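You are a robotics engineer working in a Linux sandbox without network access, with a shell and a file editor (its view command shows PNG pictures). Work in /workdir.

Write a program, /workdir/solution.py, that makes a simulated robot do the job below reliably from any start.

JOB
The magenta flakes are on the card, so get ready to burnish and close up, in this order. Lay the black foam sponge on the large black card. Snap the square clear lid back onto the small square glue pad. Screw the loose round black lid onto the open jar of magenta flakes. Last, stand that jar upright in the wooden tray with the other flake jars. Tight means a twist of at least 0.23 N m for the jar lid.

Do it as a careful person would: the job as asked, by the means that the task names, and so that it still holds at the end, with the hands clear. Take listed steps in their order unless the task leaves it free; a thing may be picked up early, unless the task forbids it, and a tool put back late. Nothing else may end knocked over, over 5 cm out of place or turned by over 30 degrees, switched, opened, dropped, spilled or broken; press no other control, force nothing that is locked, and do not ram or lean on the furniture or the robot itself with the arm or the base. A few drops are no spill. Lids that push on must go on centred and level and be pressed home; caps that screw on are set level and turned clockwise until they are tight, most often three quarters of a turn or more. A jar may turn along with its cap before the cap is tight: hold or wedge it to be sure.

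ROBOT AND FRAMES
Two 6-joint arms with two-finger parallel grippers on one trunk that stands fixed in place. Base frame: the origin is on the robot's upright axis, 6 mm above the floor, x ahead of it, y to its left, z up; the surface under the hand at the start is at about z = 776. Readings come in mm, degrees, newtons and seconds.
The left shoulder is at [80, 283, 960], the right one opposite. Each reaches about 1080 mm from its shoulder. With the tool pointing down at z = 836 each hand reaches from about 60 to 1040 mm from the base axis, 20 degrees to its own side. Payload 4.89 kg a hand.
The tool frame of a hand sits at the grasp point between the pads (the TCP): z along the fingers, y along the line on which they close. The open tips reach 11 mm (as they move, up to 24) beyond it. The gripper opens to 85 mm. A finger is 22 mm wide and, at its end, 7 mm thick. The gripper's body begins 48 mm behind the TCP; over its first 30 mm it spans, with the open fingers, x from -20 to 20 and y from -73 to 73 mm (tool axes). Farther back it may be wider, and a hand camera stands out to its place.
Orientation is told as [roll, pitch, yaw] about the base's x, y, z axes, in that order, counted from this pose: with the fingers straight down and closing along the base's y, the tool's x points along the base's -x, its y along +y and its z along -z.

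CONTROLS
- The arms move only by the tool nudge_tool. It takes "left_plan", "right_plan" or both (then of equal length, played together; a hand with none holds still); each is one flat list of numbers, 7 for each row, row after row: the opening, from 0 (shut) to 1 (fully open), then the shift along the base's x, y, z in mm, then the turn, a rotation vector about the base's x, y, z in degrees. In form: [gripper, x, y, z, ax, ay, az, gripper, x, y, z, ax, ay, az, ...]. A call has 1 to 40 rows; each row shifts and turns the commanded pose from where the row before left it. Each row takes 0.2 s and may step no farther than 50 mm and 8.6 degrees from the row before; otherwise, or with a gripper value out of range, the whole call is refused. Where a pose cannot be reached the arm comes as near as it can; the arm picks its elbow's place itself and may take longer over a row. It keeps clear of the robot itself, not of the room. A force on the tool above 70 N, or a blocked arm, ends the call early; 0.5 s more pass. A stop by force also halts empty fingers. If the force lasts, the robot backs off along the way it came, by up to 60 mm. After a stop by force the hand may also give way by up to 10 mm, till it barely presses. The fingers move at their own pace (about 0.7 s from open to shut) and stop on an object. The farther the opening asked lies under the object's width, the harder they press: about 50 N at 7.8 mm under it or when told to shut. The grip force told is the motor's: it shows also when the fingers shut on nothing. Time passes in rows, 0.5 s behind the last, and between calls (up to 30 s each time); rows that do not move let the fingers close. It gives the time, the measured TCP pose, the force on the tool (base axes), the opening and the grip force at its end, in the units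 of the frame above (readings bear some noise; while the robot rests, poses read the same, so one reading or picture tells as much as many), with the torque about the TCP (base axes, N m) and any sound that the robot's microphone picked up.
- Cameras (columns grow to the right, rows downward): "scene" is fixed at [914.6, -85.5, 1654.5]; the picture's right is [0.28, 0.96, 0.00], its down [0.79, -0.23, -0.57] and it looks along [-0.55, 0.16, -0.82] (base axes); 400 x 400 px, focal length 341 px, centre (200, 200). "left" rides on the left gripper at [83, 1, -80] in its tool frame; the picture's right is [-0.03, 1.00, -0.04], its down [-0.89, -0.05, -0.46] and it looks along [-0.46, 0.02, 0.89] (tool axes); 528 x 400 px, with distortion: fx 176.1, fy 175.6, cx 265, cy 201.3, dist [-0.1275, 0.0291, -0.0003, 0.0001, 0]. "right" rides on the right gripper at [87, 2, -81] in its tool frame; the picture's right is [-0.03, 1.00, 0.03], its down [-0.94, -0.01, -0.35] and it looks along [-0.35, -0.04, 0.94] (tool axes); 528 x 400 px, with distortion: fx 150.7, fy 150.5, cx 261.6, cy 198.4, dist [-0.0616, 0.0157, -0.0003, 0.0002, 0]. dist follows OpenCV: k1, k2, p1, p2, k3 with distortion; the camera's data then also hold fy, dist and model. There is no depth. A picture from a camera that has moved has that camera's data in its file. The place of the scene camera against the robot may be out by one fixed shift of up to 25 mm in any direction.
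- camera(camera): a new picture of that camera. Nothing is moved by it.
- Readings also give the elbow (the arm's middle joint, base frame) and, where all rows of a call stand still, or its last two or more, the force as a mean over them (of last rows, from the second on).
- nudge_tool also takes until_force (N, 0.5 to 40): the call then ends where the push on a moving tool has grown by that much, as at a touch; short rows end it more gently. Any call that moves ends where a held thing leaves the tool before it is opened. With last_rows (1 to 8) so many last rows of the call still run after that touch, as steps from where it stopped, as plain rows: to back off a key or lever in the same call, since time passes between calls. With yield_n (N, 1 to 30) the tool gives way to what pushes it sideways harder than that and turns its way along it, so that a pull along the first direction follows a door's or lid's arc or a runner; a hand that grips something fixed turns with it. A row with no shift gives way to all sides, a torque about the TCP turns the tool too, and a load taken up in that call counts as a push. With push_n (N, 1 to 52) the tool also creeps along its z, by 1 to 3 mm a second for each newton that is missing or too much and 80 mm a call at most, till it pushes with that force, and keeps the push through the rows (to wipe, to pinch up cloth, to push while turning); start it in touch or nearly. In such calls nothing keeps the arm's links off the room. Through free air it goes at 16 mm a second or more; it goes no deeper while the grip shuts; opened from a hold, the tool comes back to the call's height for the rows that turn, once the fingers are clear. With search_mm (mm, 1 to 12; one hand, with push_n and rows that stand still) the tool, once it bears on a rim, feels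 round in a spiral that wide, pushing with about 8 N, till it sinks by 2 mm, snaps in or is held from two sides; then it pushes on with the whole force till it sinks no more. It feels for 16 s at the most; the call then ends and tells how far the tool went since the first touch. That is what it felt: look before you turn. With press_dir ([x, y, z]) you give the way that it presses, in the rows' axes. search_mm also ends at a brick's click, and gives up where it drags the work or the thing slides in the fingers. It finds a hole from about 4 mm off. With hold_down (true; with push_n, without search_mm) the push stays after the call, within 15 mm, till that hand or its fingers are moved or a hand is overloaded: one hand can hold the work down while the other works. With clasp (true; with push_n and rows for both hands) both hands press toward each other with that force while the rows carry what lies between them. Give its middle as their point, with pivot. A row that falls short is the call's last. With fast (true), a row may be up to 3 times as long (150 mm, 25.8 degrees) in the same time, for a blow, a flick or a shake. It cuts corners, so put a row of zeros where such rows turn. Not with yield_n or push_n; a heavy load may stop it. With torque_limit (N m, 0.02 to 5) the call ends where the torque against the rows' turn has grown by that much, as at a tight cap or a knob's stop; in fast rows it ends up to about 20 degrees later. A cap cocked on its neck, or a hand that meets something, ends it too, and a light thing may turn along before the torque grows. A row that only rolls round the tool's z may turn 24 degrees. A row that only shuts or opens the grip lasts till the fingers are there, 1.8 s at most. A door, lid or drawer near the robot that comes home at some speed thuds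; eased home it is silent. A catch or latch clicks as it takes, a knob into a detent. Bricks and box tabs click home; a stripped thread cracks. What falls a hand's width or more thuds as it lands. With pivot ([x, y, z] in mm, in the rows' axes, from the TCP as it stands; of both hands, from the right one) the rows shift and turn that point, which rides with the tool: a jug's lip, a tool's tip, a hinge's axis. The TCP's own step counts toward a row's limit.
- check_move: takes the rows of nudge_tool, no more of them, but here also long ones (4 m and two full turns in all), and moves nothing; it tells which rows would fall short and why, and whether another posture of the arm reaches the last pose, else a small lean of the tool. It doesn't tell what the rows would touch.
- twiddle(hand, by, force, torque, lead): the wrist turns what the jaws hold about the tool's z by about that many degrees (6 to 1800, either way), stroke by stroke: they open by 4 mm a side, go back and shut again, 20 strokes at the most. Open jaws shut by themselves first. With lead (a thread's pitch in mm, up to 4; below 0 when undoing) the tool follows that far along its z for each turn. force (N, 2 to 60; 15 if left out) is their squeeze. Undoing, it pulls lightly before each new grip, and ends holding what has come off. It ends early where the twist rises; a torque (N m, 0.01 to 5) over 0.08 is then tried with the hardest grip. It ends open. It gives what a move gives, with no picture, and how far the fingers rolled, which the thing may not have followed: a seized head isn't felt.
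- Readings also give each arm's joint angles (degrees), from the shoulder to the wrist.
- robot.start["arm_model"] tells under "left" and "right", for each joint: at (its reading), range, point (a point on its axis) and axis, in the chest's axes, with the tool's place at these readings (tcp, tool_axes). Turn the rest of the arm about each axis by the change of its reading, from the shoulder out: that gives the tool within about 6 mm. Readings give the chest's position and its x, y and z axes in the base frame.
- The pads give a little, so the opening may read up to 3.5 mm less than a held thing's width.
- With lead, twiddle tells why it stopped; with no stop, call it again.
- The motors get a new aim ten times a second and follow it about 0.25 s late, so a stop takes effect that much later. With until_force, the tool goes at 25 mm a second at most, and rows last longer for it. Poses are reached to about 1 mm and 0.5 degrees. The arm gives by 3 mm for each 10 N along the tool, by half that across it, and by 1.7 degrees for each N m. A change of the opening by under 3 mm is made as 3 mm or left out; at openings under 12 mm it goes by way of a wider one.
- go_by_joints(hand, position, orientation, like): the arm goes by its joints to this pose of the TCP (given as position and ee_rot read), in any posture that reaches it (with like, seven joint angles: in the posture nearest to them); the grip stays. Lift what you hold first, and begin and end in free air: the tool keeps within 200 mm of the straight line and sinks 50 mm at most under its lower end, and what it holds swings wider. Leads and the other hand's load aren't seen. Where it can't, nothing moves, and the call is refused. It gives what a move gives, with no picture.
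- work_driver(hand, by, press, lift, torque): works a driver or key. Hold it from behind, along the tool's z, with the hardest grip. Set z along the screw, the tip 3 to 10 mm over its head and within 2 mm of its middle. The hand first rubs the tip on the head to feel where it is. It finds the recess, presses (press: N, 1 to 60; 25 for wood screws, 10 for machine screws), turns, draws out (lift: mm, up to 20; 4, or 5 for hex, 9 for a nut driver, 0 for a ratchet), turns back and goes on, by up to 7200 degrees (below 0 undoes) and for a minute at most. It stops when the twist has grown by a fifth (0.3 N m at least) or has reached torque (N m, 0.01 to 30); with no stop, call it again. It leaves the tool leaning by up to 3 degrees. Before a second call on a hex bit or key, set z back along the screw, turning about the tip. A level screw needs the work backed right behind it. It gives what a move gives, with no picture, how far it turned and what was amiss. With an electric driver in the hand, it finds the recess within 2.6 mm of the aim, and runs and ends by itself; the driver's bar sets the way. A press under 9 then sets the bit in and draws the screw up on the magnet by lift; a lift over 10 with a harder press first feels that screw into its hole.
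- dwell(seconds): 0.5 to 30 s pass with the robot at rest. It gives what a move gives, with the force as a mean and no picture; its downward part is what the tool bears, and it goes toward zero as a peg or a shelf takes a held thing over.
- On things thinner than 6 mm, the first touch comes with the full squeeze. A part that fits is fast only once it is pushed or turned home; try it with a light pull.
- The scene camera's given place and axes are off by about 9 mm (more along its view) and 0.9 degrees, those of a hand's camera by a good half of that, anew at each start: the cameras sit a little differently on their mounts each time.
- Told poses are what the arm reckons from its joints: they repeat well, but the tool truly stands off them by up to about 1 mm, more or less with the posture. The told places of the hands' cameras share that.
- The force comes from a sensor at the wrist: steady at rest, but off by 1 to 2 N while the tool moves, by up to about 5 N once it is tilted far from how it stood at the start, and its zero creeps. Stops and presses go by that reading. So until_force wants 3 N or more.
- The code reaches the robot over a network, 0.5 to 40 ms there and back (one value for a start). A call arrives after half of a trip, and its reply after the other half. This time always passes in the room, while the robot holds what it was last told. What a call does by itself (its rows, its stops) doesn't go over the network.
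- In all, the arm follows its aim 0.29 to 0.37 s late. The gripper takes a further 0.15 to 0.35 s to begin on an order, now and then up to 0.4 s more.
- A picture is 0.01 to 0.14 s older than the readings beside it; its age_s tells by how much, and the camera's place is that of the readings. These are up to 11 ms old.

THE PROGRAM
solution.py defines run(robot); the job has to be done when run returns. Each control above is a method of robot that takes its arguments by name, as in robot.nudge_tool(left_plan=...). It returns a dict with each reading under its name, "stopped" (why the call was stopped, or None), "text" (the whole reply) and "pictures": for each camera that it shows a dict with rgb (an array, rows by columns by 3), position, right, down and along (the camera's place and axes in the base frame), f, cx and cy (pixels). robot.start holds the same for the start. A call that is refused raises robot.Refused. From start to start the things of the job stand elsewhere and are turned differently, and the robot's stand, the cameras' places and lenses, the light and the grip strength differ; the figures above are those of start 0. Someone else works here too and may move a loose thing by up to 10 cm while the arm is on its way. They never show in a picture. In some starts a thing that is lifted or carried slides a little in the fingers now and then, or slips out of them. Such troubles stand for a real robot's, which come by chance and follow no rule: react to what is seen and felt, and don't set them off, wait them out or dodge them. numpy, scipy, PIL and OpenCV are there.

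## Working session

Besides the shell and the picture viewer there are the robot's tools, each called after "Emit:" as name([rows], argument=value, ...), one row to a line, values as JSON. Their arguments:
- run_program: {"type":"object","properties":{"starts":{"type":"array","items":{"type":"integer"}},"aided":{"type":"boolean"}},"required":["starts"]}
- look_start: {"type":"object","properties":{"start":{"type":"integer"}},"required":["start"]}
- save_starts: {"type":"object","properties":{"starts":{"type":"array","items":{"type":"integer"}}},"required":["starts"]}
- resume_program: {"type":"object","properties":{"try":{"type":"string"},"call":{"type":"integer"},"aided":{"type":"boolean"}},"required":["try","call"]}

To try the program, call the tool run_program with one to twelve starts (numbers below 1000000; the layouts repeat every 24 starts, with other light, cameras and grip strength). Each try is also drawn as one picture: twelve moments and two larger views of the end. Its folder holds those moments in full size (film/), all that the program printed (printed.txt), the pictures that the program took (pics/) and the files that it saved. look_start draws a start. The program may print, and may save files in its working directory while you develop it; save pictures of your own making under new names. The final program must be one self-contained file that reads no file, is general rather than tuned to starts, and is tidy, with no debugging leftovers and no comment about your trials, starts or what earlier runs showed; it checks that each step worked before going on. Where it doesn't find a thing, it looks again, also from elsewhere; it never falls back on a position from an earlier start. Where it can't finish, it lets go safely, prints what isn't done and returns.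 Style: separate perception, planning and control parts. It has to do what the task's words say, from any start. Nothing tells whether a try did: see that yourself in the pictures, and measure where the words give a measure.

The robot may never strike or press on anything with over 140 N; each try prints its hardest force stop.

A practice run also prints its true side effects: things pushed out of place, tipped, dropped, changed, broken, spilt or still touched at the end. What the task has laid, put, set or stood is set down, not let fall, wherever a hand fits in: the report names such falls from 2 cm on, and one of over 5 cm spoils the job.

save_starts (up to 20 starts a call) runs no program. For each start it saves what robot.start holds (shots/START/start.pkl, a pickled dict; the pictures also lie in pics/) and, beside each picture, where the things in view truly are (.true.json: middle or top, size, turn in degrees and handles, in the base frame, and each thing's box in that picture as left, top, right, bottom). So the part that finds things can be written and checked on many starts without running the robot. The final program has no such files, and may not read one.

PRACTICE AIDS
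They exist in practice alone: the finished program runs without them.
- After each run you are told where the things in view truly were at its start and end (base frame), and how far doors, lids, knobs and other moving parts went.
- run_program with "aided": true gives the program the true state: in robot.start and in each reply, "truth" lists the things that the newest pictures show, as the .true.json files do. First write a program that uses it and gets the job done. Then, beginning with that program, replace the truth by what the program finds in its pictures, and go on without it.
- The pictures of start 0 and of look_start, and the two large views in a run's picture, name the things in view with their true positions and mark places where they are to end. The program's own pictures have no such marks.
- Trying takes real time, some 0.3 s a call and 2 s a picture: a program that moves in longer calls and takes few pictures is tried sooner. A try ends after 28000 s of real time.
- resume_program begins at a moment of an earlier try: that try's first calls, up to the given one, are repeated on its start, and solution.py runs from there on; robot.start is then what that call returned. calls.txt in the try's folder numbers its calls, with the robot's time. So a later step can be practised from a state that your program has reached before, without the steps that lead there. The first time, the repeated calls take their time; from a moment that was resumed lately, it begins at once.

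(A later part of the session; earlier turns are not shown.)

View /workdir/dbg/m0.jpg

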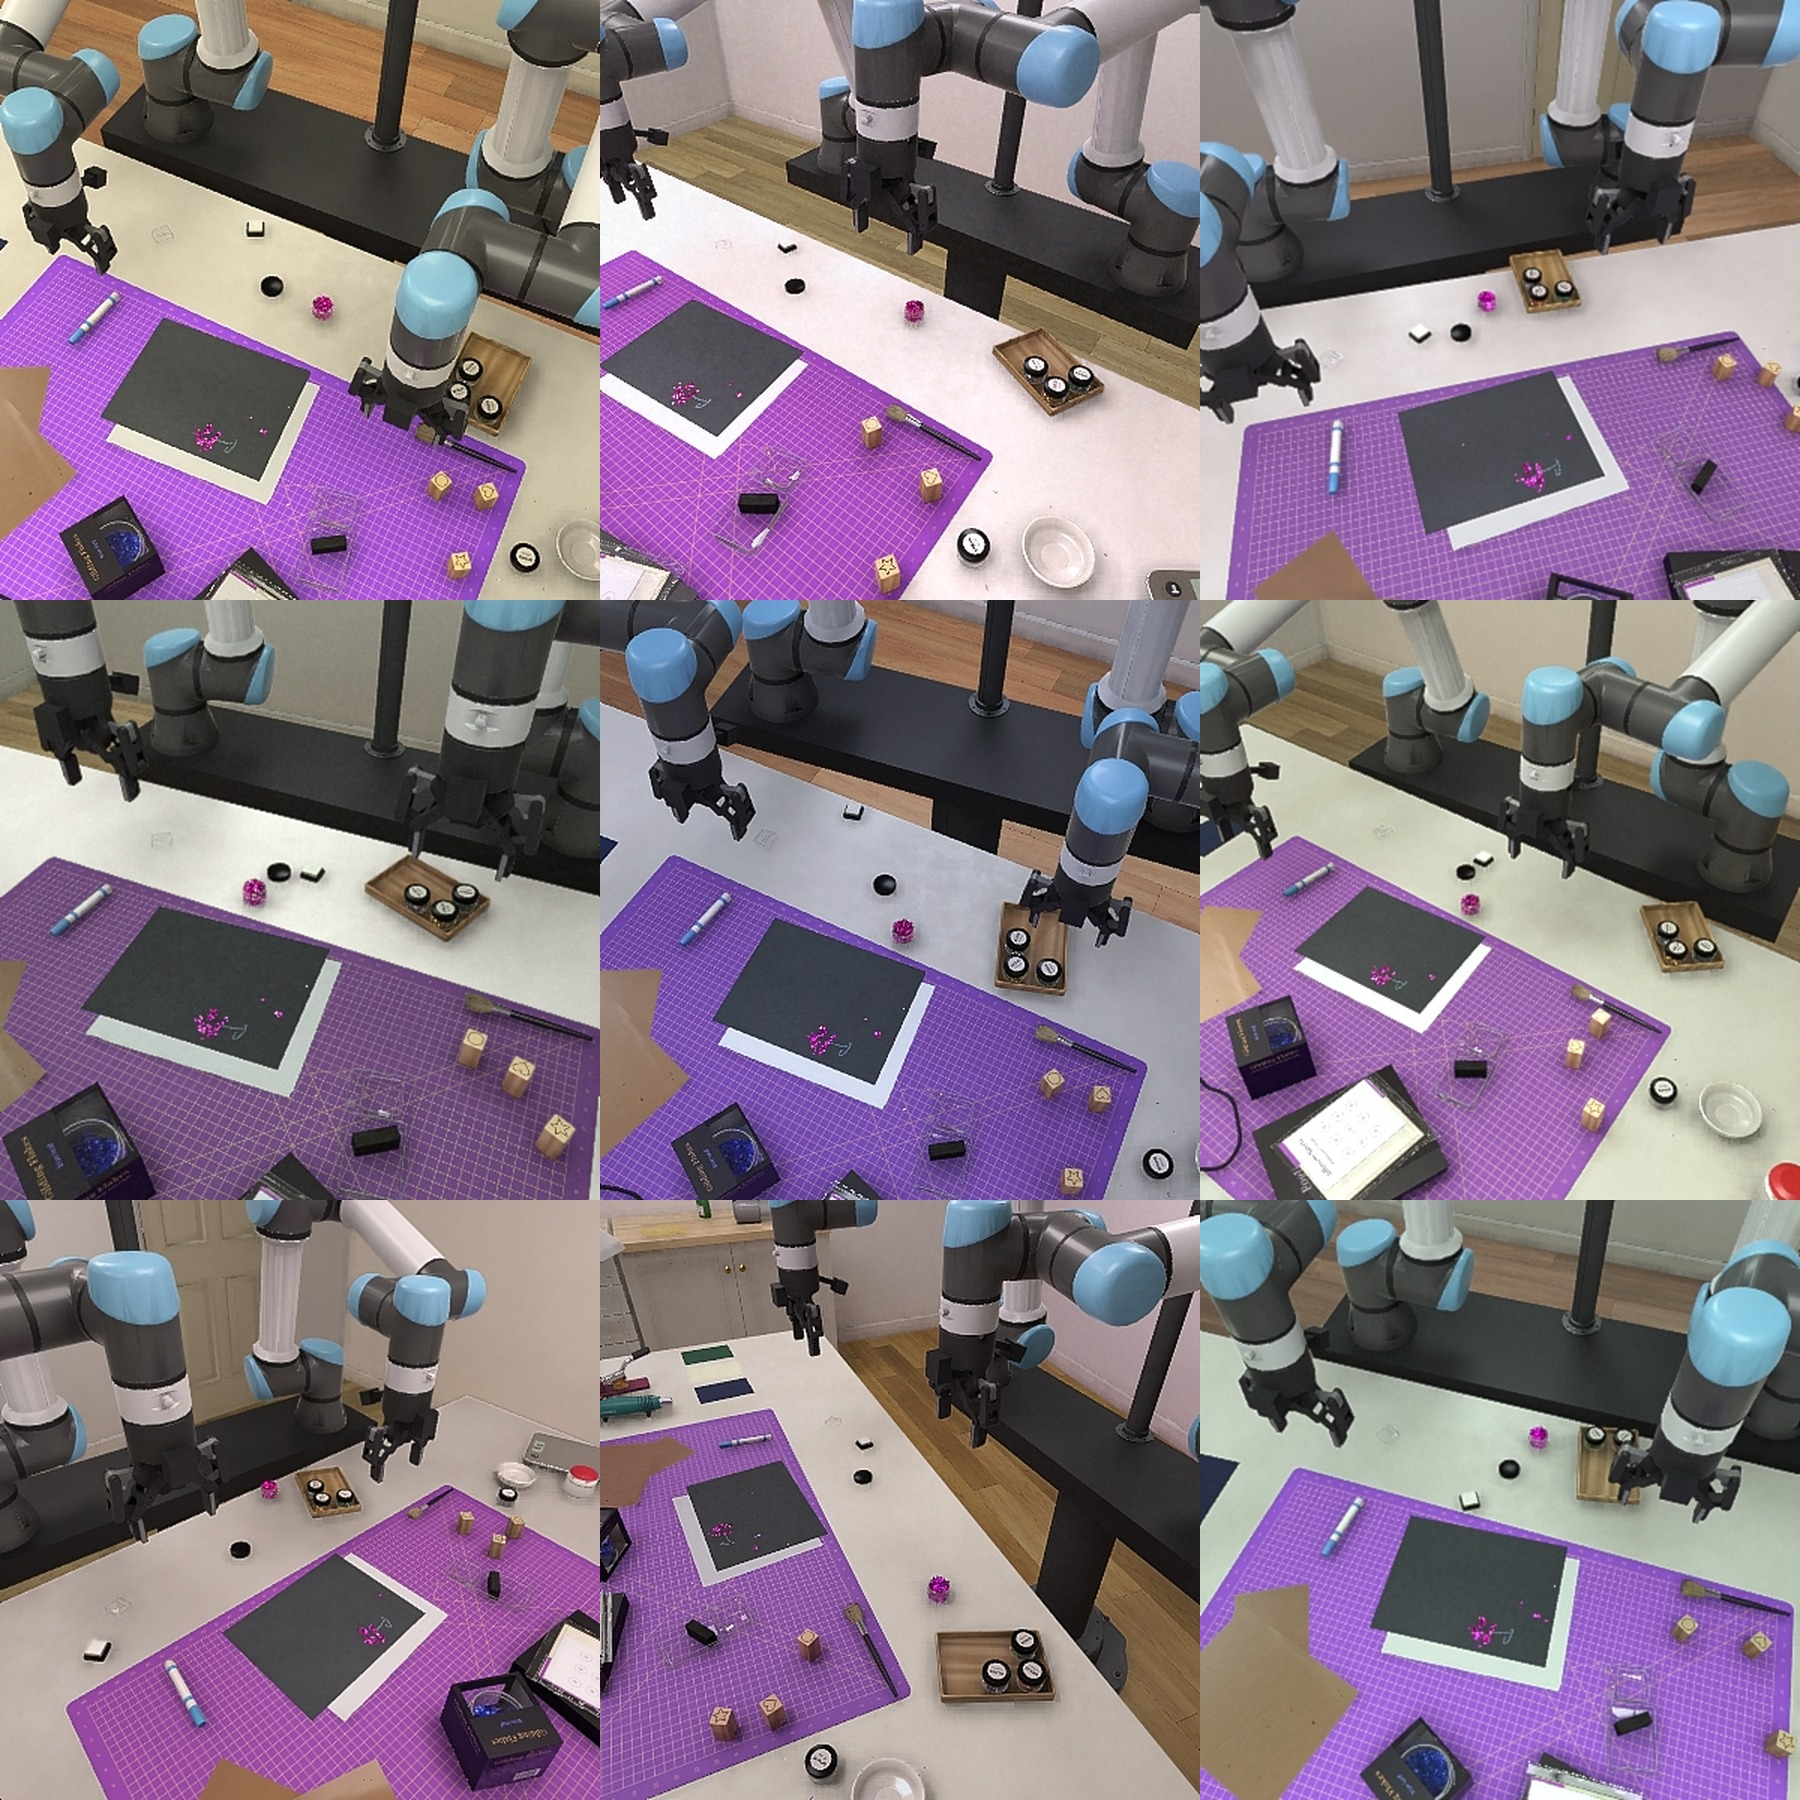

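View /workdir/dbg/m1.jpg

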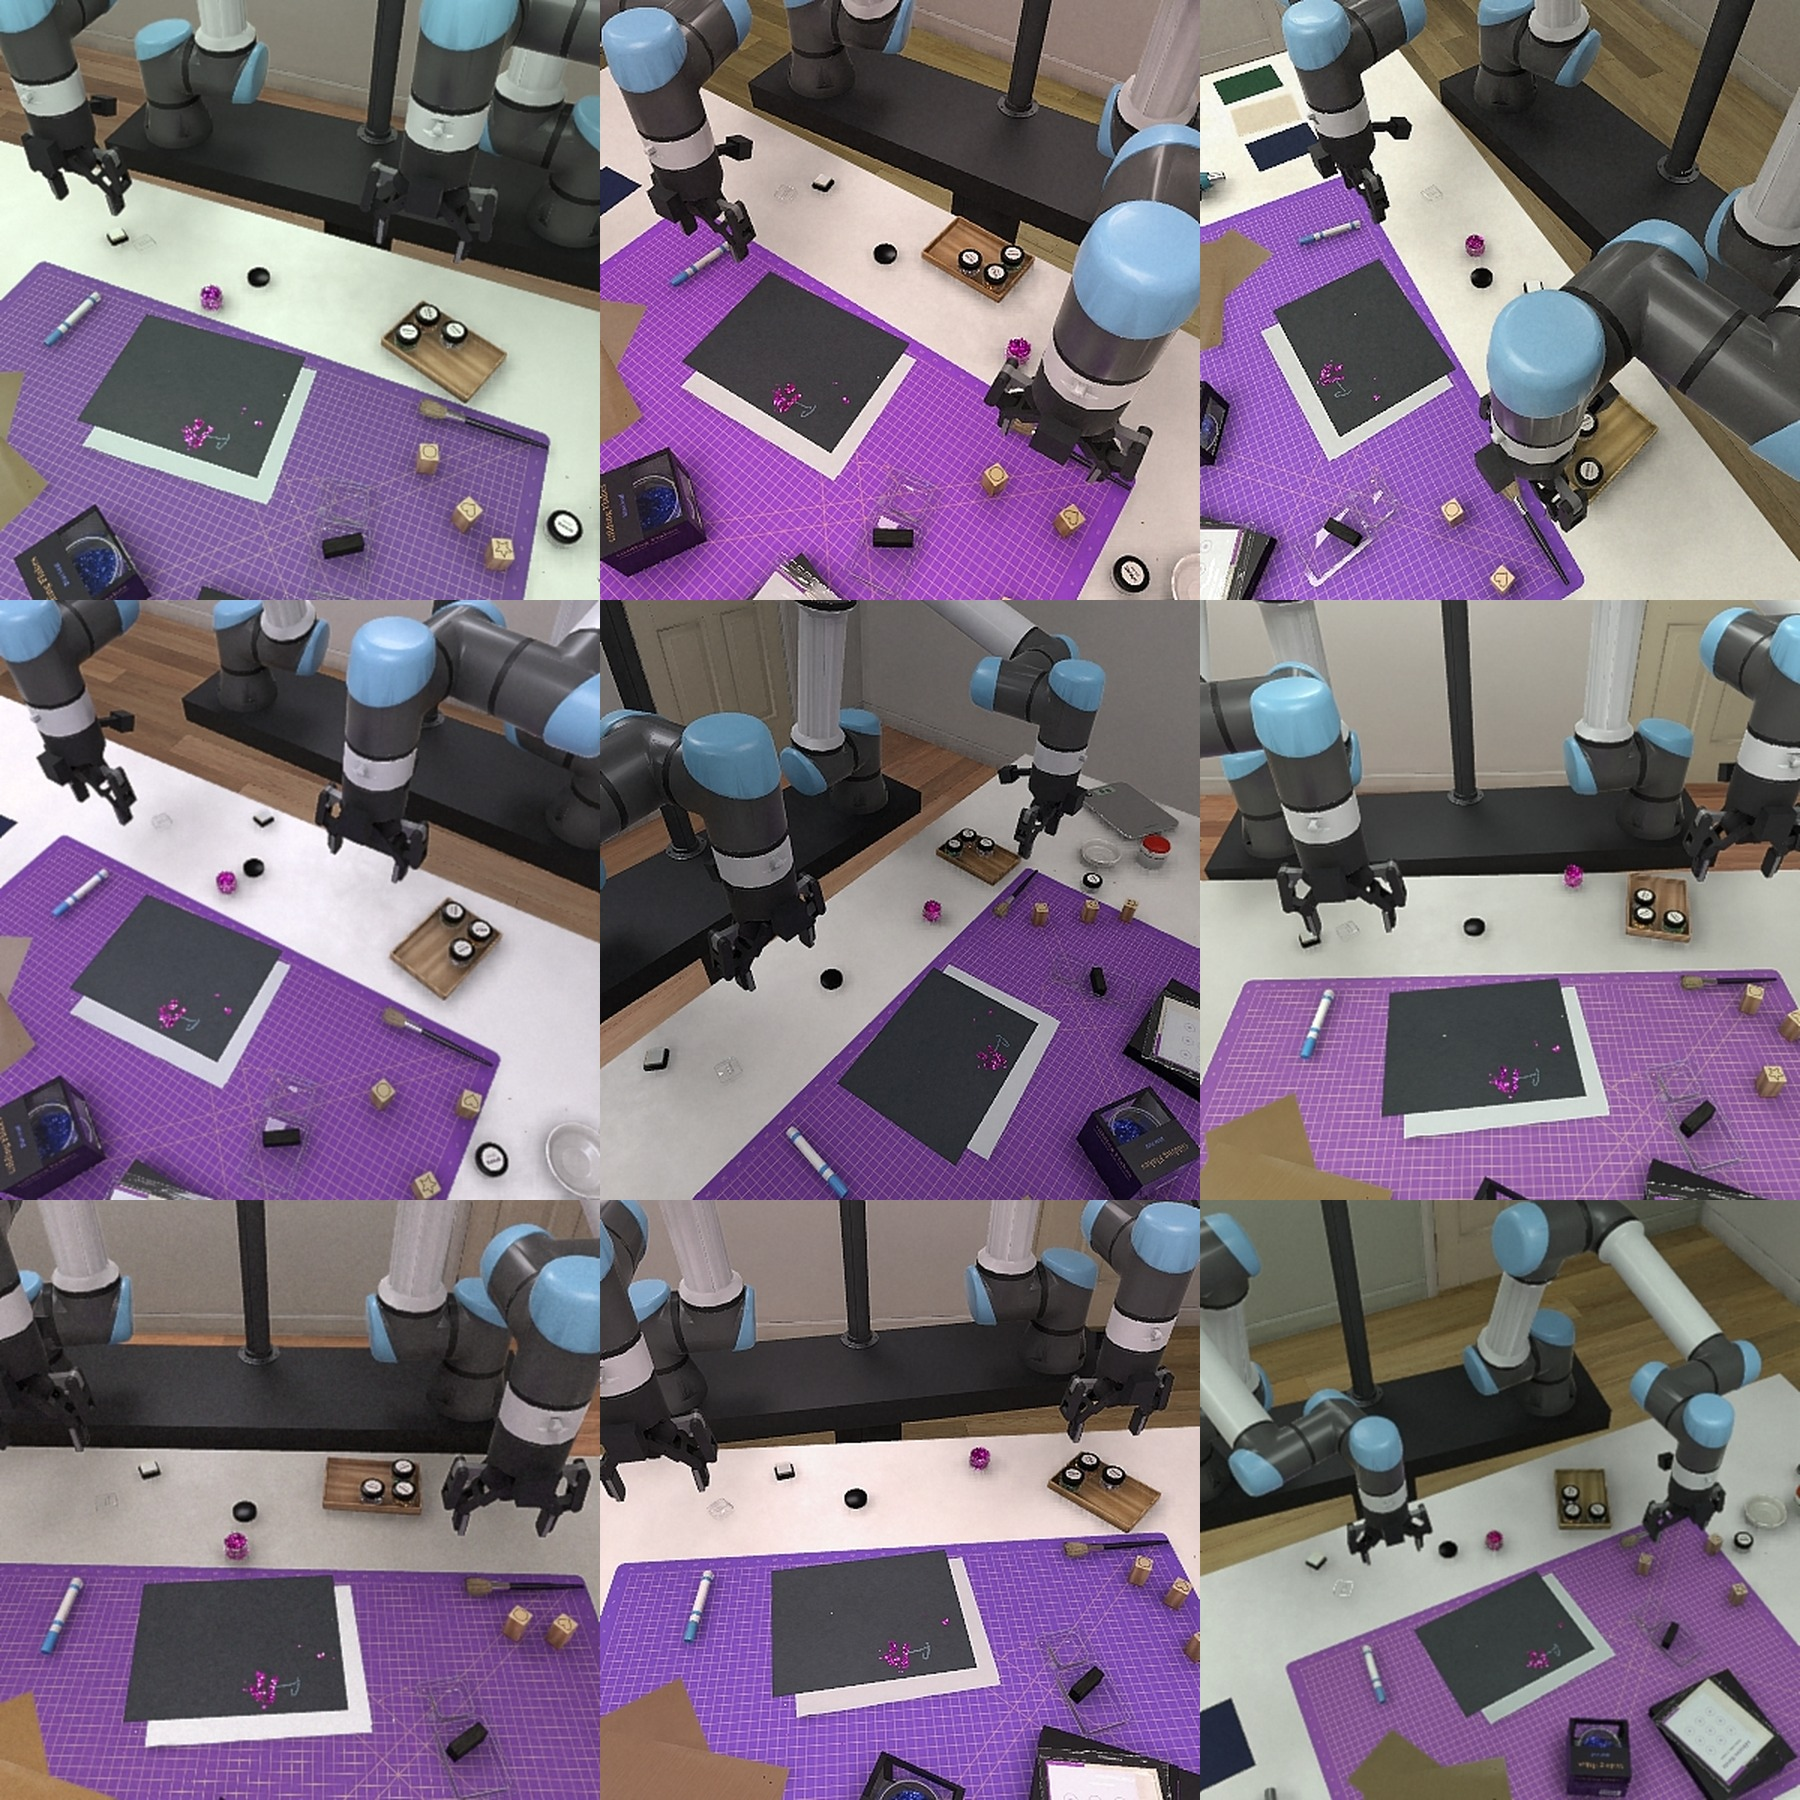

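```bash
mkdir -p /workdir/dev; cd /workdir; cat > dev/base.py <<'EOF'
import time, pickle, json
import numpy as np, cv2
from scipy.spatial.transform import Rotation as Rot
R0=np.diag([-1.,1,-1])
def ori(roll=0,pitch=0,yaw=0): return Rot.from_euler('xyz',[roll,pitch,yaw],degrees=True).as_matrix()@R0
class Bot:
    def __init__(s,robot):
        s.r=robot; s.last=robot.start; s.g={h:min(1,robot.start[h+'_width']/85) if robot.start[h+'_grasp_force']<3 else 0. for h in('left','right')}; s.log=[]
    def pos(s,h): return np.array(s.last[h+'_position'],float)
    def R(s,h): return ori(*s.last[h+'_ee_rot'])
    def call(s,name,**k):
        t=time.time(); r=getattr(s.r,name)(**k)
        s.last={**s.last,**r}; s.dt=time.time()-t
        return r
    def rows(s,h,p=None,R=None,g=None,step=40,astep=8):
        if g is not None: s.g[h]=g
        d=np.zeros(3) if p is None else np.array(p,float)-s.pos(h)
        w=np.zeros(3) if R is None else Rot.from_matrix(R@s.R(h).T).as_rotvec(degrees=True)
        n=int(max(1,np.ceil(np.linalg.norm(d)/step),np.ceil(np.linalg.norm(w)/astep)))
        return [[s.g[h],*(d/n),*(w/n)] for i in range(n)]
    def play(s,h,rows,**k):
        return s.call('nudge_tool',**{h+'_plan':[float(x) for r in rows for x in r]},**k)
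    def move(s,h,p=None,R=None,g=None,step=40,astep=8,**k):
        return s.play(h,s.rows(h,p,R,g,step,astep),**k)
    def show(s,h,tag=''):
        l=s.last; print(tag,'t',l['time'],l[h+'_position'],l[h+'_ee_rot'],'F',l[h+'_contact_force'],'T',l[h+'_torque'],'w',l[h+'_width'],l[h+'_grasp_force'],'stop',l['stopped'],l.get('sound'),'dt %.1f'%s.dt)
        s.last.pop('sound',None)
    def pic(s,c,tag=''):
        r=s.call('camera',camera=c); p=r['pictures'][c]
        s.log.append(dict(tag=tag,cam=c,pic=dict(p),state={k:v for k,v in s.last.items() if k not in('pictures','arm_model')}))
        pickle.dump(s.log,open('log.pkl','wb'))
        return p
EOF
cat dev/base.py > solution.py; cat >> solution.py <<'EOF'
def run(robot):
    b=Bot(robot); z=789
    r=b.move('right',[506,-283,z+100],ori()); print(r.keys(), list(r['pictures'].keys())); print(r['text']); b.show('right')
    r=robot.camera(camera='right'); print(r.keys()); print(r['text'])
    for name,xy in [('padlid',[506,-283]),('pad',[416,-181]),('lid',[488,-58]),('jar',[450,50])]:
        b.move('right',[*xy,z+100],ori()); b.show('right',name); b.pic('right',name)
        b.move('right',[*xy,z+35],ori()); b.show('right',name); b.pic('right',name)
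        print([t for t in b.last['truth'] if 'centre' in t and np.hypot(*(np.array(t['centre'][:2])-xy))<30])
        b.move('right',[*xy,z+100],ori())
    b.move('right',[500,-300,z+200],ori())
    for name,xy in [('sponge',[841,282]),('tray',[493,224])]:
        b.move('left',[*xy,z+130],ori()); b.show('left',name); b.pic('left',name)
        b.move('left',[*xy,z+55],ori()); b.show('left',name); b.pic('left',name)
        print([t for t in b.last['truth'] if 'centre' in t and np.hypot(*(np.array(t['centre'][:2])-xy))<30])
        b.move('left',[*xy,z+130],ori())
EOF
```

```text
(no output)
```

Emit:
run_program(starts=[19], aided=true)

```text
start 19: the program ran to its end; ended at 27 s after 33 calls; force stops 0; side effects: none; picture: runs/002_start19/film.png
truly, at the start (base frame, mm): burnishing sponge middle [841.0, 282.0, 805.0]; large black card middle [731.0, -22.0, 792.0], its own corners [[600.0, 99.0, 792.0], [650.0, -182.0, 792.0], [863.0, -144.0, 793.0], [812.0, 138.0, 792.0]], 100% lying open; mini stamp pad middle [416.0, -181.0, 797.0], turned 129.0 degrees; magenta flake jar middle [450.0, 50.0, 803.0], turned -107.0 degrees; wooden jar tray top [493.0, 224.0, 793.0], turned -66.0 degrees; glue pen middle [720.0, -278.0, 798.0], turned -89.0 degrees; ring stamp middle [664.0, 303.0, 814.0], turned -62.0 degrees; jar lid middle [517.0, 235.0, 817.0], turned -83.0 degrees; pad lid middle [506.0, -283.0, 796.0], turned -131.0 degrees; jar lid middle [496.0, 283.0, 817.0], turned -108.0 degrees; silver flake jar middle [517.0, 235.0, 807.0], turned -83.0 degrees; pen cap middle [768.0, -278.0, 798.0], turned -89.0 degrees; soft mop brush middle [588.0, 384.0, 798.0], turned -2.0 degrees; wooden jar tray middle [493.0, 224.0,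 798.0], turned -66.0 degrees; jar lid middle [447.0, 261.0, 817.0], turned -33.0 degrees; jar lid middle [488.0, -58.0, 795.0], turned -84.0 degrees
truly, at the end (base frame, mm): burnishing sponge middle [841.0, 282.0, 805.0]; large black card middle [731.0, -22.0, 792.0], its own corners [[600.0, 99.0, 792.0], [650.0, -182.0, 792.0], [863.0, -144.0, 793.0], [812.0, 138.0, 792.0]], 100% lying open; mini stamp pad middle [416.0, -181.0, 797.0], turned 129.0 degrees; magenta flake jar middle [450.0, 50.0, 803.0], turned -107.0 degrees; wooden jar tray top [493.0, 224.0, 793.0], turned -66.0 degrees; jar lid middle [517.0, 235.0, 817.0], turned -83.0 degrees; jar lid middle [447.0, 261.0, 817.0], turned -33.0 degrees; jar lid middle [496.0, 283.0, 817.0], turned -108.0 degrees; silver flake jar middle [517.0, 235.0, 807.0], turned -83.0 degrees; wooden jar tray middle [493.0, 224.0, 798.0], turned -66.0 degrees; green flake jar middle [447.0, 261.0, 807.0], turned -33.0 degrees; gold flake jar middle [496.0, 283.0, 807.0], turned -108.0 degrees; pad lid middle [506.0, -283.0, 796.0], turned -131.0 degrees; soft mop brush middle [588.0, 384.0, 798.0], turned -2.0 degrees; ring stamp middle [664.0, 303.0, 814.0], turned -62.0 degrees; glue pen middle [720.0, -278.0, 798.0], turned -89.0 degrees
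truly, parts that move: box dust tab turns from 95 (shut) to 0 (open) degrees: 0 at the start, 0 to 0 on the way, 0 at the end; box flap turns from 0 (shut) to 150 (open) degrees: 88 at the start, 88 to 88 on the way, 88 at the end
12.0], 'yaw': -131.0, 'tilt': 0, 'foot_top_z': [789.0, 802.0]}]
pad t 6.3 [416.1, -181.4, 888.9] [-0.2, 0.2, 0.0] F [0.0, -0.4, 0.2] T [0.06, 0.0, 0.01] w 85.2 0.1 stop None None dt 1.1
pad t 7.4 [416.5, -180.4, 824.6] [0.1, -0.1, 0.0] F [-0.1, 0.4, 1.0] T [-0.07, -0.01, 0.0] w 85.2 0.0 stop None None dt 0.8
[{'name': 'mini stamp pad', 'centre': [416.0, -181.0, 797.0], 'size': [35.0, 35.0, 15.0], 'yaw': 129.0, 'tilt': 0, 'foot_top_z': [789.0, 804.0]}]
lid t 9.9 [488.2, -57.3, 888.6] [-0.2, 0.3, 0.0] F [-0.2, -0.5, 0.1] T [0.06, -0.03, 0.01] w 85.2 0.0 stop None None dt 1.2
lid t 11.0 [487.2, -58.6, 823.5] [0.2, -0.3, 0.0] F [-0.3, 0.1, 0.8] T [-0.03, -0.04, 0.01] w 85.2 0.0 stop None None dt 0.8
[{'name': 'jar lid', 'centre': [488.0, -58.0, 795.0], 'size': [42.0, 42.0, 11.0], 'yaw': -84.0, 'tilt': 0, 'foot_top_z': [789.0, 800.0]}]
jar t 13.5 [450.1, 50.9, 889.2] [0.3, 0.2, 0.0] F [0.1, -0.2, 0.5] T [0.04, -0.01, -0.01] w 85.2 0.0 stop None None dt 1.2
jar t 14.6 [449.7, 50.0, 823.3] [-0.3, -0.1, 0.0] F [0.1, -0.3, 0.3] T [0.05, 0.02, 0.0] w 85.2 0.0 stop None None dt 0.8
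[{'name': 'magenta flake jar', 'centre': [450.0, 50.0, 803.0], 'size': [39.0, 39.0, 27.0], 'yaw': -107.0, 'tilt': 0, 'foot_top_z': [789.0, 816.0]}]
sponge t 20.4 [841.4, 282.0, 919.0] [-0.1, 0.1, 0.0] F [-1.3, 0.3, 0.2] T [-0.07, -0.18, 0.01] w 85.2 0.2 stop None None dt 1.6
sponge t 21.4 [840.8, 281.7, 843.5] [-0.1, 0.0, 0.0] F [-0.8, 0.4, 0.6] T [-0.04, -0.1, 0.01] w 85.2 0.0 stop None None dt 0.8
[{'name': 'burnishing sponge', 'centre': [841.0, 282.0, 805.0], 'corners': [[863.0, 268.0, 800.0], [831.0, 306.0, 800.0], [819.0, 295.0, 799.0], [851.0, 258.0, 799.0]], 'top_z': 817.0}, {'name': 'blister tray', 'centre': [834.0, 278.0, 800.0], 'size': [76.0, 150.0, 18.0], 'yaw': -72.0, 'tilt': 0, 'foot_top_z': [791.0, 809.0]}]
tray t 25.0 [492.8, 222.9, 919.6] [0.1, -0.1, 0.1] F [-0.5, -0.4, 0.0] T [0.07, -0.07, 0.01] w 85.2 0.0 stop None None dt 1.8
tray t 26.0 [493.6, 224.0, 844.3] [0.1, 0.1, 0.1] F [-0.7, -0.2, 0.6] T [0.02, -0.1, 0.0] w 85.2 0.1 stop None None dt 0.7
[{'name': 'jar lid', 'centre': [517.0, 235.0, 817.0], 'size': [42.0, 42.0, 11.0], 'yaw': -83.0, 'tilt': 0, 'foot_top_z': [811.0, 822.0]}, {'name': 'silver flake jar', 'centre': [517.0, 235.0, 807.0], 'size': [39.0, 39.0, 27.0], 'yaw': -83.0, 'tilt': 0, 'foot_top_z': [793.0, 820.0]}, {'name': 'wooden jar tray', 'centre': [493.0, 224.0, 798.0], 'size': [165.0, 115.0, 18.0], 'yaw': -66.0, 'tilt': 0, 'foot_top_z': [789.0, 807.0]}]
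```

```bash
cd /workdir; ls runs runs/002_start19 runs/002_start19/pics | head -70 | tr '\n' ' '; head -c 3000 runs/002_start19/printed.txt; head -5 runs/002_start19/calls.txt; cat > dev/mont.py <<'EOF'
import cv2, numpy as np
def mont(ims,path,cols=3,scale=1,labels=None,interp=cv2.INTER_CUBIC):
    out=[]
    for i,im in enumerate(ims):
        im=np.clip(im,0,255).astype(np.uint8)
        if im.ndim==2: im=np.dstack([im]*3)
        im=cv2.resize(im,None,fx=scale,fy=scale,interpolation=interp if scale>=1 else cv2.INTER_AREA)
        if labels is not None: cv2.putText(im,str(labels[i]),(3,14),cv2.FONT_HERSHEY_SIMPLEX,0.45,(255,0,0),1,cv2.LINE_AA)
        out.append(im)
    h=max(i.shape[0] for i in out); w=max(i.shape[1] for i in out)
    rows=-(-len(out)//cols); M=np.zeros((rows*h,cols*w,3),np.uint8)
    for i,im in enumerate(out): M[i//cols*h:i//cols*h+im.shape[0],i%cols*w:i%cols*w+im.shape[1]]=im
    cv2.imwrite(path,M[...,::-1])
EOF
cd dev; python3 -c "
import pickle; from mont import *
L=pickle.load(open('../runs/002_start19/log.pkl','rb'))
mont([L[i]['pic']['rgb'] for i in range(12)],'../dbg/a.png',3,1)
mont([L[i]['pic']['rgb'][150:310,184:344] for i in (1,3,5,7,9,0)],'../dbg/b.png',3,3)
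"
```

```text
runs: 002_start19  runs/002_start19: calls.txt film film.png log.pkl pics printed.txt solution.py  runs/002_start19/pics: 000_left.json 000_left.png 000_right.json 000_right.png 000_scene.json 000_scene.png 002_right.json 002_right.png 004_right.json 004_right.png 006_right.json 006_right.png 010_right.json 010_right.png 012_right.json 012_right.png 015_right.json 015_right.png 017_right.json 017_right.png 021_right.json 021_right.png 023_right.json 023_right.png 028_left.json 028_left.png 030_left.json 030_left.png 034_left.json 034_left.png 036_left.json 036_left.png dict_keys(['stopped', 'text', 'time', 'left_position', 'left_ee_rot', 'left_contact_force', 'left_torque', 'left_width', 'left_grasp_force', 'left_joint angles', 'left_elbow', 'right_position', 'right_ee_rot', 'right_contact_force', 'right_torque', 'right_width', 'right_grasp_force', 'right_joint angles', 'right_elbow', "right joints allow a turn about the tool's z of", 'chest position', 'chest axes', 'truth', 'pictures']) []
time: 1.9
left_position: [622.9, 230.9, 1077.2]
left_ee_rot: [-0.1, -0.1, 0.1]
left_contact_force: [-0.7, 0.0, -0.1]
left_torque: [-0.01, -0.09, 0.0]
left_width: 85.2
left_grasp_force: 0.1
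left_joint angles: [5.5, 12.3, 0.0, 86.0, 98.3, 89.9, 5.5]
left_elbow: [149.1, 404.0, 1375.1]
right_position: [505.5, -282.8, 889.4]
right_ee_rot: [0.1, -0.1, 0.0]
right_contact_force: [0.6, 0.1, 0.8]
right_torque: [-0.02, 0.09, 0.01]
right_width: 85.2
right_grasp_force: 0.0
right_joint angles: [0.4, 6.1, 0.0, 123.8, 130.0, 89.9, 0.4]
right_elbow: [105.1, -412.9, 1382.9]
right joints allow a turn about the tool's z of: [170.0, -170.0]
chest position: [0.1, -0.1, 959.9]
chest axes: [[1.0, -0.0001, 0.0], [0.0001, 1.0, 0.0], [0.0, 0.0, 1.0]]
 t 1.9 [505.5, -282.8, 889.4] [0.1, -0.1, 0.0] F [0.6, 0.1, 0.8] T [-0.02, 0.09, 0.01] w 85.2 0.0 stop None None dt 1.4
dict_keys(['stopped', 'text', 'taken', 'truth', 'pictures'])
taken
padlid t 2.7 [506.6, -283.0, 889.4] [0.0, 0.0, 0.0] F [0.0, 0.3, 1.0] T [-0.05, 0.0, 0.01] w 85.2 0.1 stop None None dt 0.7
padlid t 3.8 [506.6, -282.8, 823.5] [0.0, 0.0, 0.0] F [0.1, 0.0, 0.5] T [-0.01, 0.01, 0.01] w 85.2 0.0 stop None None dt 0.8
[{'name': 'pad lid', 'centre': [506.0, -283.0, 796.0], 'size': [35.0, 35.0, 12.0], 'yaw': -131.0, 'tilt': 0, 'foot_top_z': [789.0, 802.0]}]
pad t 6.3 [416.1, -181.4, 888.9] [-0.2, 0.2, 0.0] F [0.0, -0.4, 0.2] T [0.06, 0.0, 0.01] w 85.2 0.1 stop None None dt 1.1
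pad t 7.4 [416.5, -180.4, 824.6] [0.1, -0.1, 0.0] F [-0.1, 0.4, 1.0] T [-0.07, -0.01, 0.0] w 85.2 0.0 stop None None dt 0.8
[{'name': 'mini stamp pad', 'centre': [416.0, -181.0, 797.0], 'size': [35.0, 35.0, 15.0], 'yaw': 129.0, 'tilt': 0, 'foot_top_z': [789.0, 804.0]}]
lid t 9.9 [488.2, -57.3, 888.6] [-0.2, 0.3, 0.0] F [-0.2, -0.5, 0.1] T [0.06, -0.03, 0.01] w 85.2 0.0 stop None None dt 1.2
lid t 11.0 [487.2, -58.6, 823.5] [0.2, -0.3, 0.0] F [-0.3, 0.1, 0.8] T [-0.03, -0.04, 0.01] w 85.2 0.0 stop None None dt 0.8
[{'name': 'jar lid', 'centre': [488.0, -58.0, 795.0], 'size': [42.0, 42.0, 11.0], 'yaw': -84.0, 'tilt': 0, 'foot_top_z': [789.0, 800.0]}]
jar t 13.5 [450.1, 50.9, 889.2] [0.3, 0.2, 0.0] F [0.1, -0.2, 0.5] T [0.04, -0.01, -0.01] w 85.2 0.0 stop None None dt 1.2
jar t 14.6 [449.7, 50.0, 823.3] [-0.3, -0.1, 0.0] F [0.1, -0.3, 0.3] T [0.05, 0.02, 0.0] w 85.2 0.0 stop None None dt 0.8
[{'name': 'magenta flake jar', 'centre': [450.0, 50.0, 803.0], 'size': [39.0, 39.0, 27.0], 'yaw': -107.0, 'tilt': 0, 'foot_top_z': [789.0, 816.0]}]
sponge t 20.4 [841.4, 282.0, 919.0] [-0.1, 0.1, 0.0] F [-1.3, 0.3, 0.2] T [-0.07, -0.18,1 1.9 s nudge_tool
2 1.9 s camera
3 2.7 s nudge_tool
4 2.8 s camera
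5 3.8 s nudge_tool
```

View /workdir/dbg/a.png

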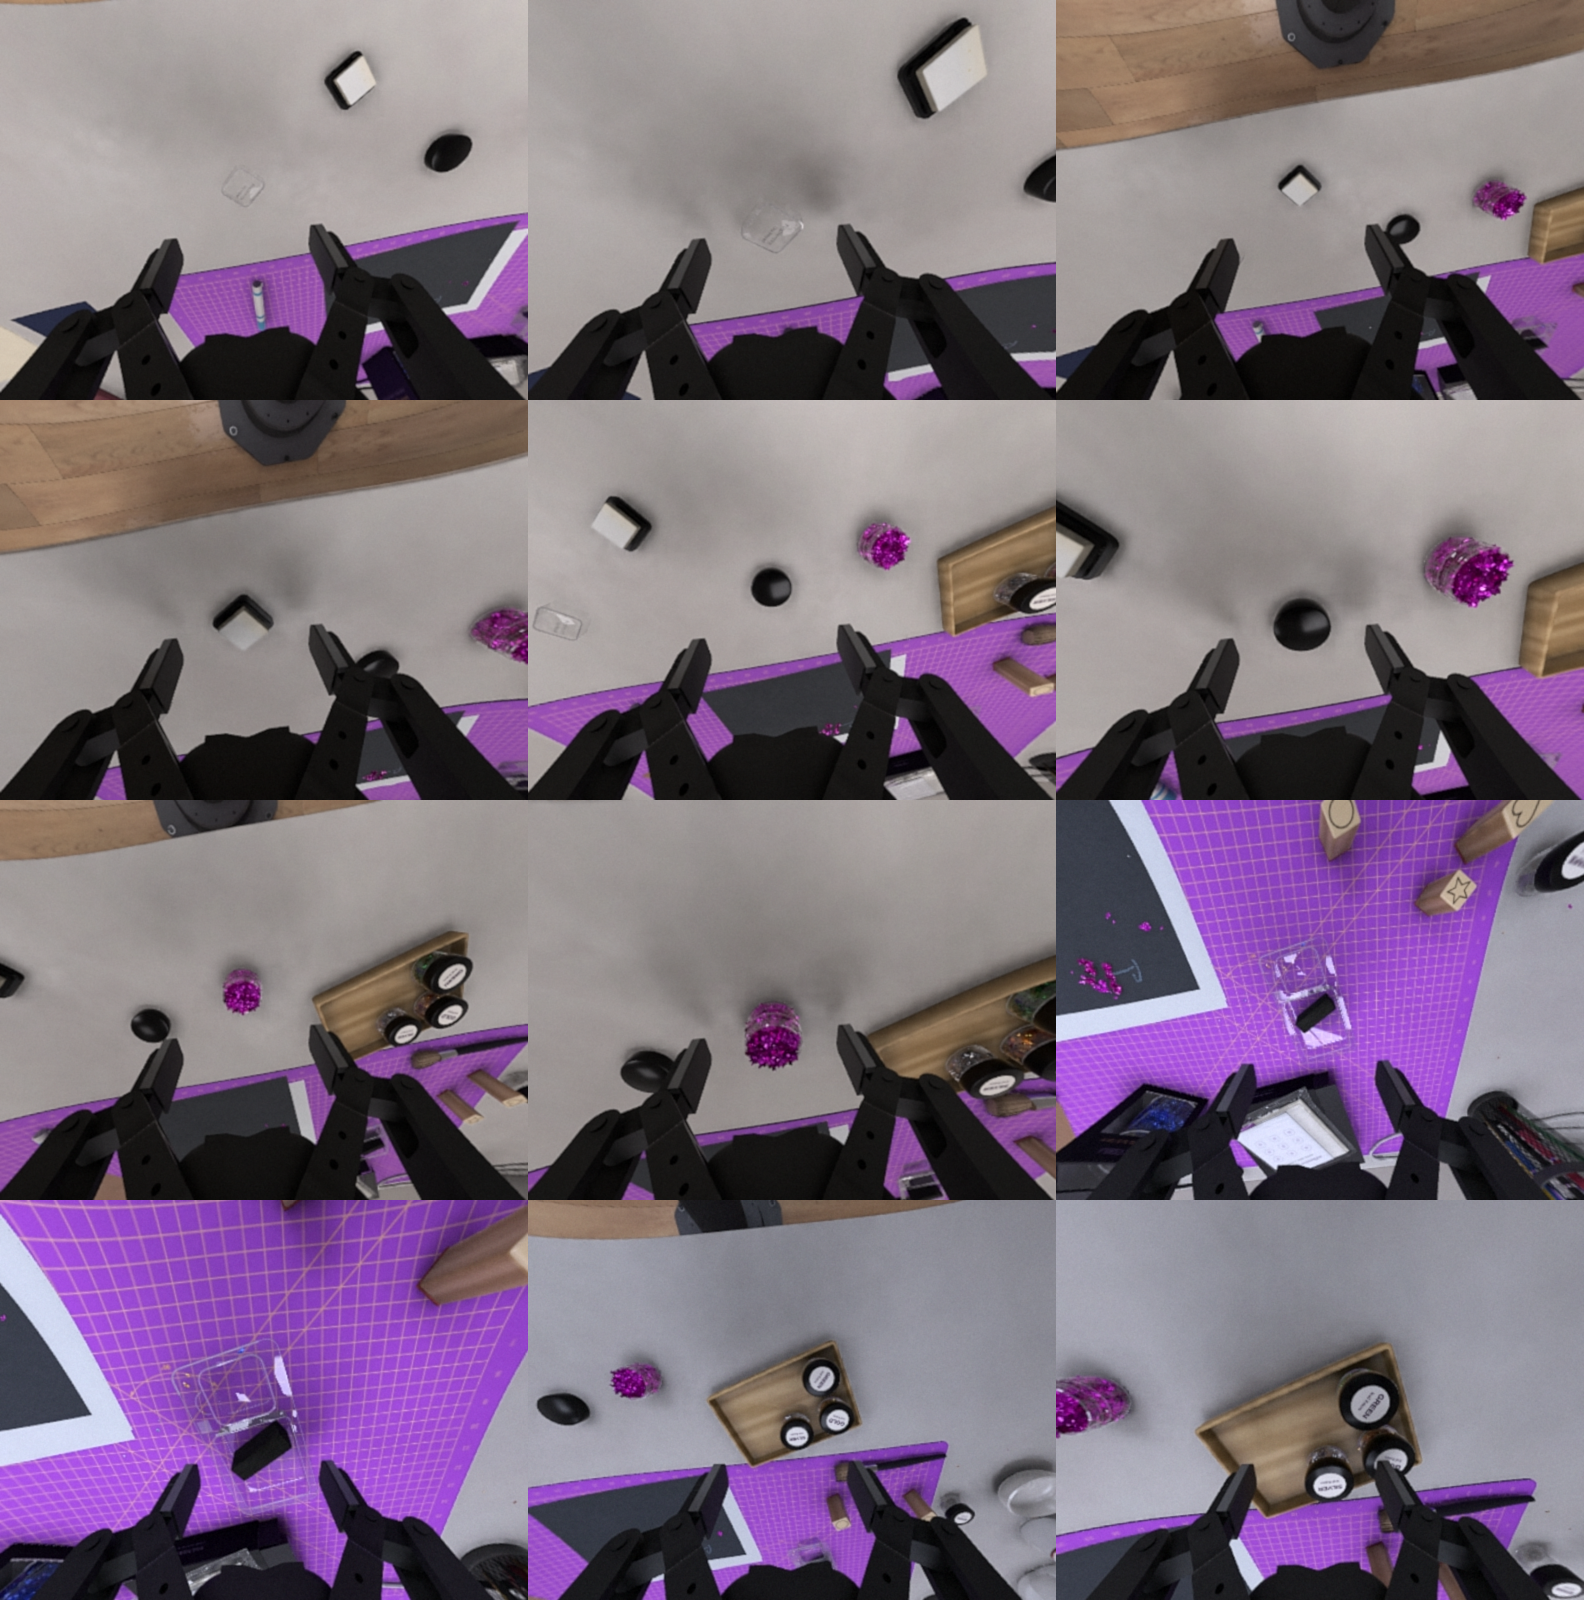

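View /workdir/dbg/b.png

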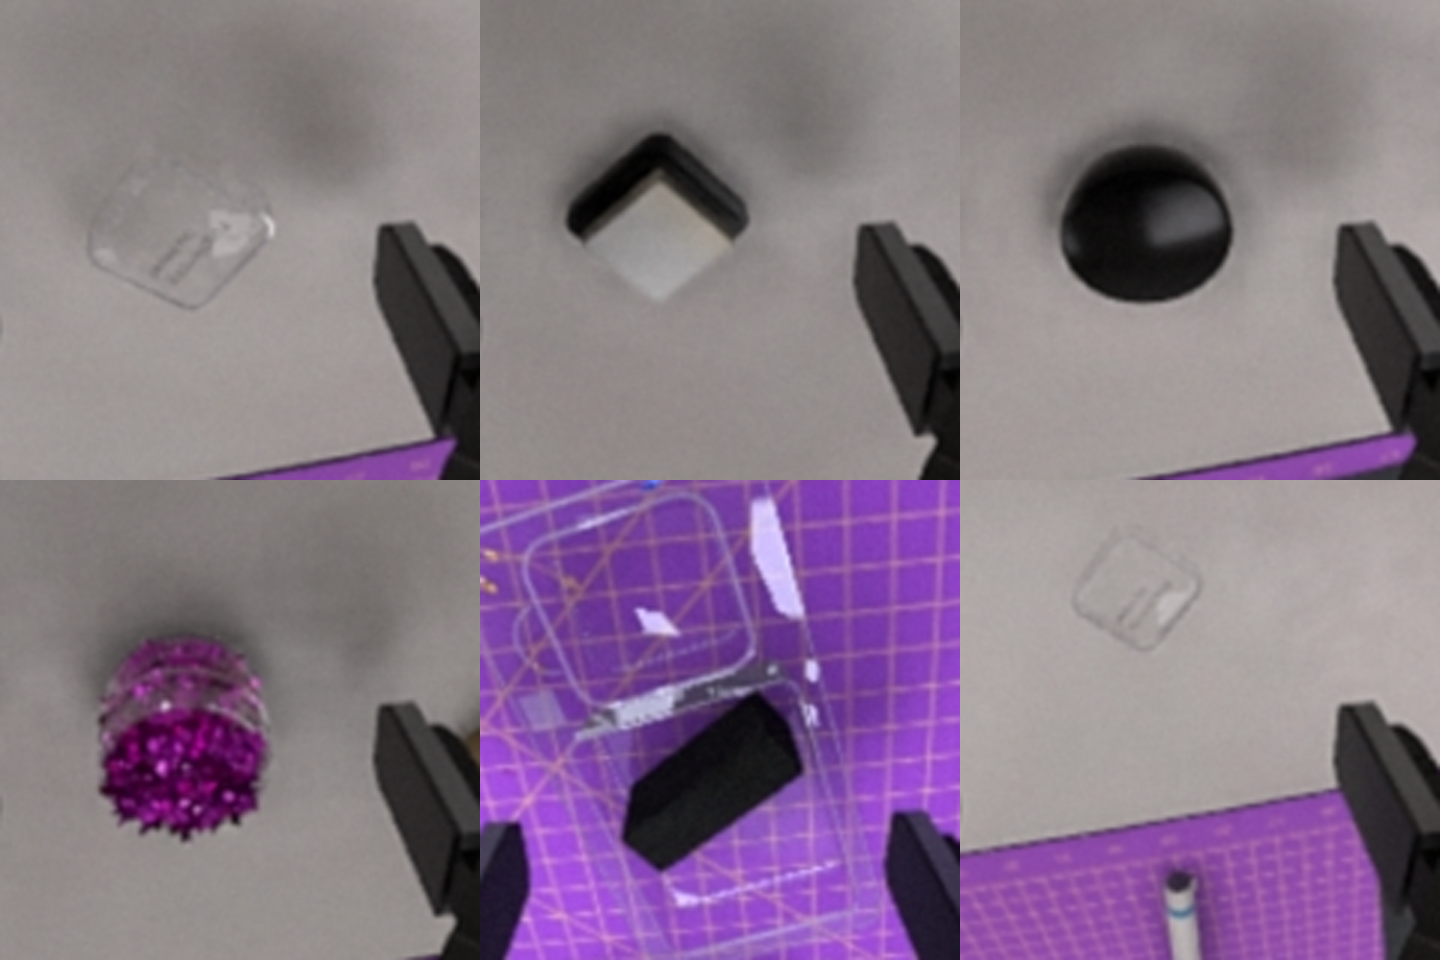

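```bash
cd /workdir; python3 - <<'EOF'
s=open('dev/base.py').read()
s=s.replace("s.log=[]\n","s.log=[]\n        s.cp={h:s.pos(h) for h in s.g}; s.cR={h:s.R(h) for h in s.g}\n")
s=s.replace("np.array(p,float)-s.pos(h)","np.array(p,float)-s.cp[h]").replace("R@s.R(h).T","R@s.cR[h].T")
s=s.replace("""        return s.call('nudge_tool',**{h+'_plan':[float(x) for r in rows for x in r]},**k)
""","""        r=s.call('nudge_tool',**{h+'_plan':[float(x) for r in rows for x in r]},**k)
        for q in rows:
            s.cp[h]=s.cp[h]+q[1:4]; s.cR[h]=Rot.from_rotvec(q[4:],degrees=True).as_matrix()@s.cR[h]
        s.g[h]=rows[-1][0]
        if r['stopped'] or 'push_n' in k: s.sync(h)
        return r
    def sync(s,h): s.cp[h]=s.pos(h); s.cR[h]=s.R(h)
    def rel(s,h,d,**k): return s.move(h,s.cp[h]+d,**k)
    def grip(s,h,w): return s.play(h,[[w/85,0,0,0,0,0,0]]*2)
""")
s=s.replace("s.last={**s.last,**r};","s.last={**s.last,**r}; s.extra={a:b for a,b in r.items() if not a.startswith(('left','right','chest')) and a not in('text','time','stopped','truth','pictures')};")
s=s.replace("l.get('sound')","s.extra")
open('dev/base.py','w').write(s)
EOF
cat dev/base.py > solution.py; cat >> solution.py <<'EOF'
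def tr(b,names):
    for t in b.last['truth']:
        if t['name'] in names: print('   TRUE',t)
def run(robot):
    b=Bot(robot); z=789; h='right'
    b.move(h,[500,-190,z+60],ori()); b.show(h)
    for w in (85,55,42,35,20,0):
        b.move(h,[500,-190,z+32],ori(),g=w/85); b.grip(h,w); b.show(h,'pre')
        b.move(h,[500,-190,z+5],step=1.5,until_force=4); b.show(h,'touch %d'%w)
        b.play(h,[[w/85,0,0,0,0,0,0]]*3); b.show(h,'  still')
        b.rel(h,[0,0,-2]); b.show(h,'  -2')
        b.rel(h,[0,0,12]); b.show(h,'  +12'); print(b.cp[h]); b.sync(h)
    b.move(h,[500,-283,z+100])
    h='left'
    b.move(h,[841,282,z+100],ori(yaw=-49),g=32/85); b.show(h)
    b.move(h,[841,282,810+24],step=5,until_force=4); b.show(h,'down'); b.pic(h,'sp down')
    b.grip(h,10); b.show(h,'grip'); b.pic(h,'sp grip')
    b.rel(h,[0,0,40],step=10); b.show(h,'lift'); b.pic(h,'sp lift'); tr(b,['burnishing sponge','blister tray'])
    b.move(h,[731,-22,874]); b.show(h)
    b.move(h,[731,-22,828],step=2,until_force=3); b.show(h,'set'); b.pic(h,'sp set'); tr(b,['burnishing sponge'])
    b.grip(h,35); b.rel(h,[0,0,80]); b.pic(h,'sp done'); tr(b,['burnishing sponge'])
    b.move(h,[600,300,z+200],ori())
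    h='right'
    b.move(h,[506,-283,z+60],ori(yaw=-41),g=52/85)
    b.move(h,[506,-283,z+24+4],step=10); b.pic(h,'pl down')
    b.grip(h,30); b.show(h,'grip'); b.pic(h,'pl grip')
    b.rel(h,[0,0,30],step=10); b.show(h,'lift'); b.pic(h,'pl lift'); tr(b,['pad lid'])
    b.move(h,[416,-181,z+28+20],ori(yaw=-51)); b.pic(h,'pl over'); tr(b,['pad lid','mini stamp pad'])
    b.rel(h,[0,0,-22],step=1,until_force=4); b.show(h,'touch'); b.pic(h,'pl touch'); tr(b,['pad lid','mini stamp pad'])
    for i in range(8):
        b.rel(h,[0,0,-2]); b.show(h,'press')
    b.pic(h,'pl pressed'); tr(b,['pad lid','mini stamp pad'])
    b.rel(h,[0,0,12]); b.show(h)
    b.grip(h,50); b.rel(h,[0,0,30]); b.pic(h,'pl done'); tr(b,['pad lid','mini stamp pad'])
EOF
```

```text
(no output)
```

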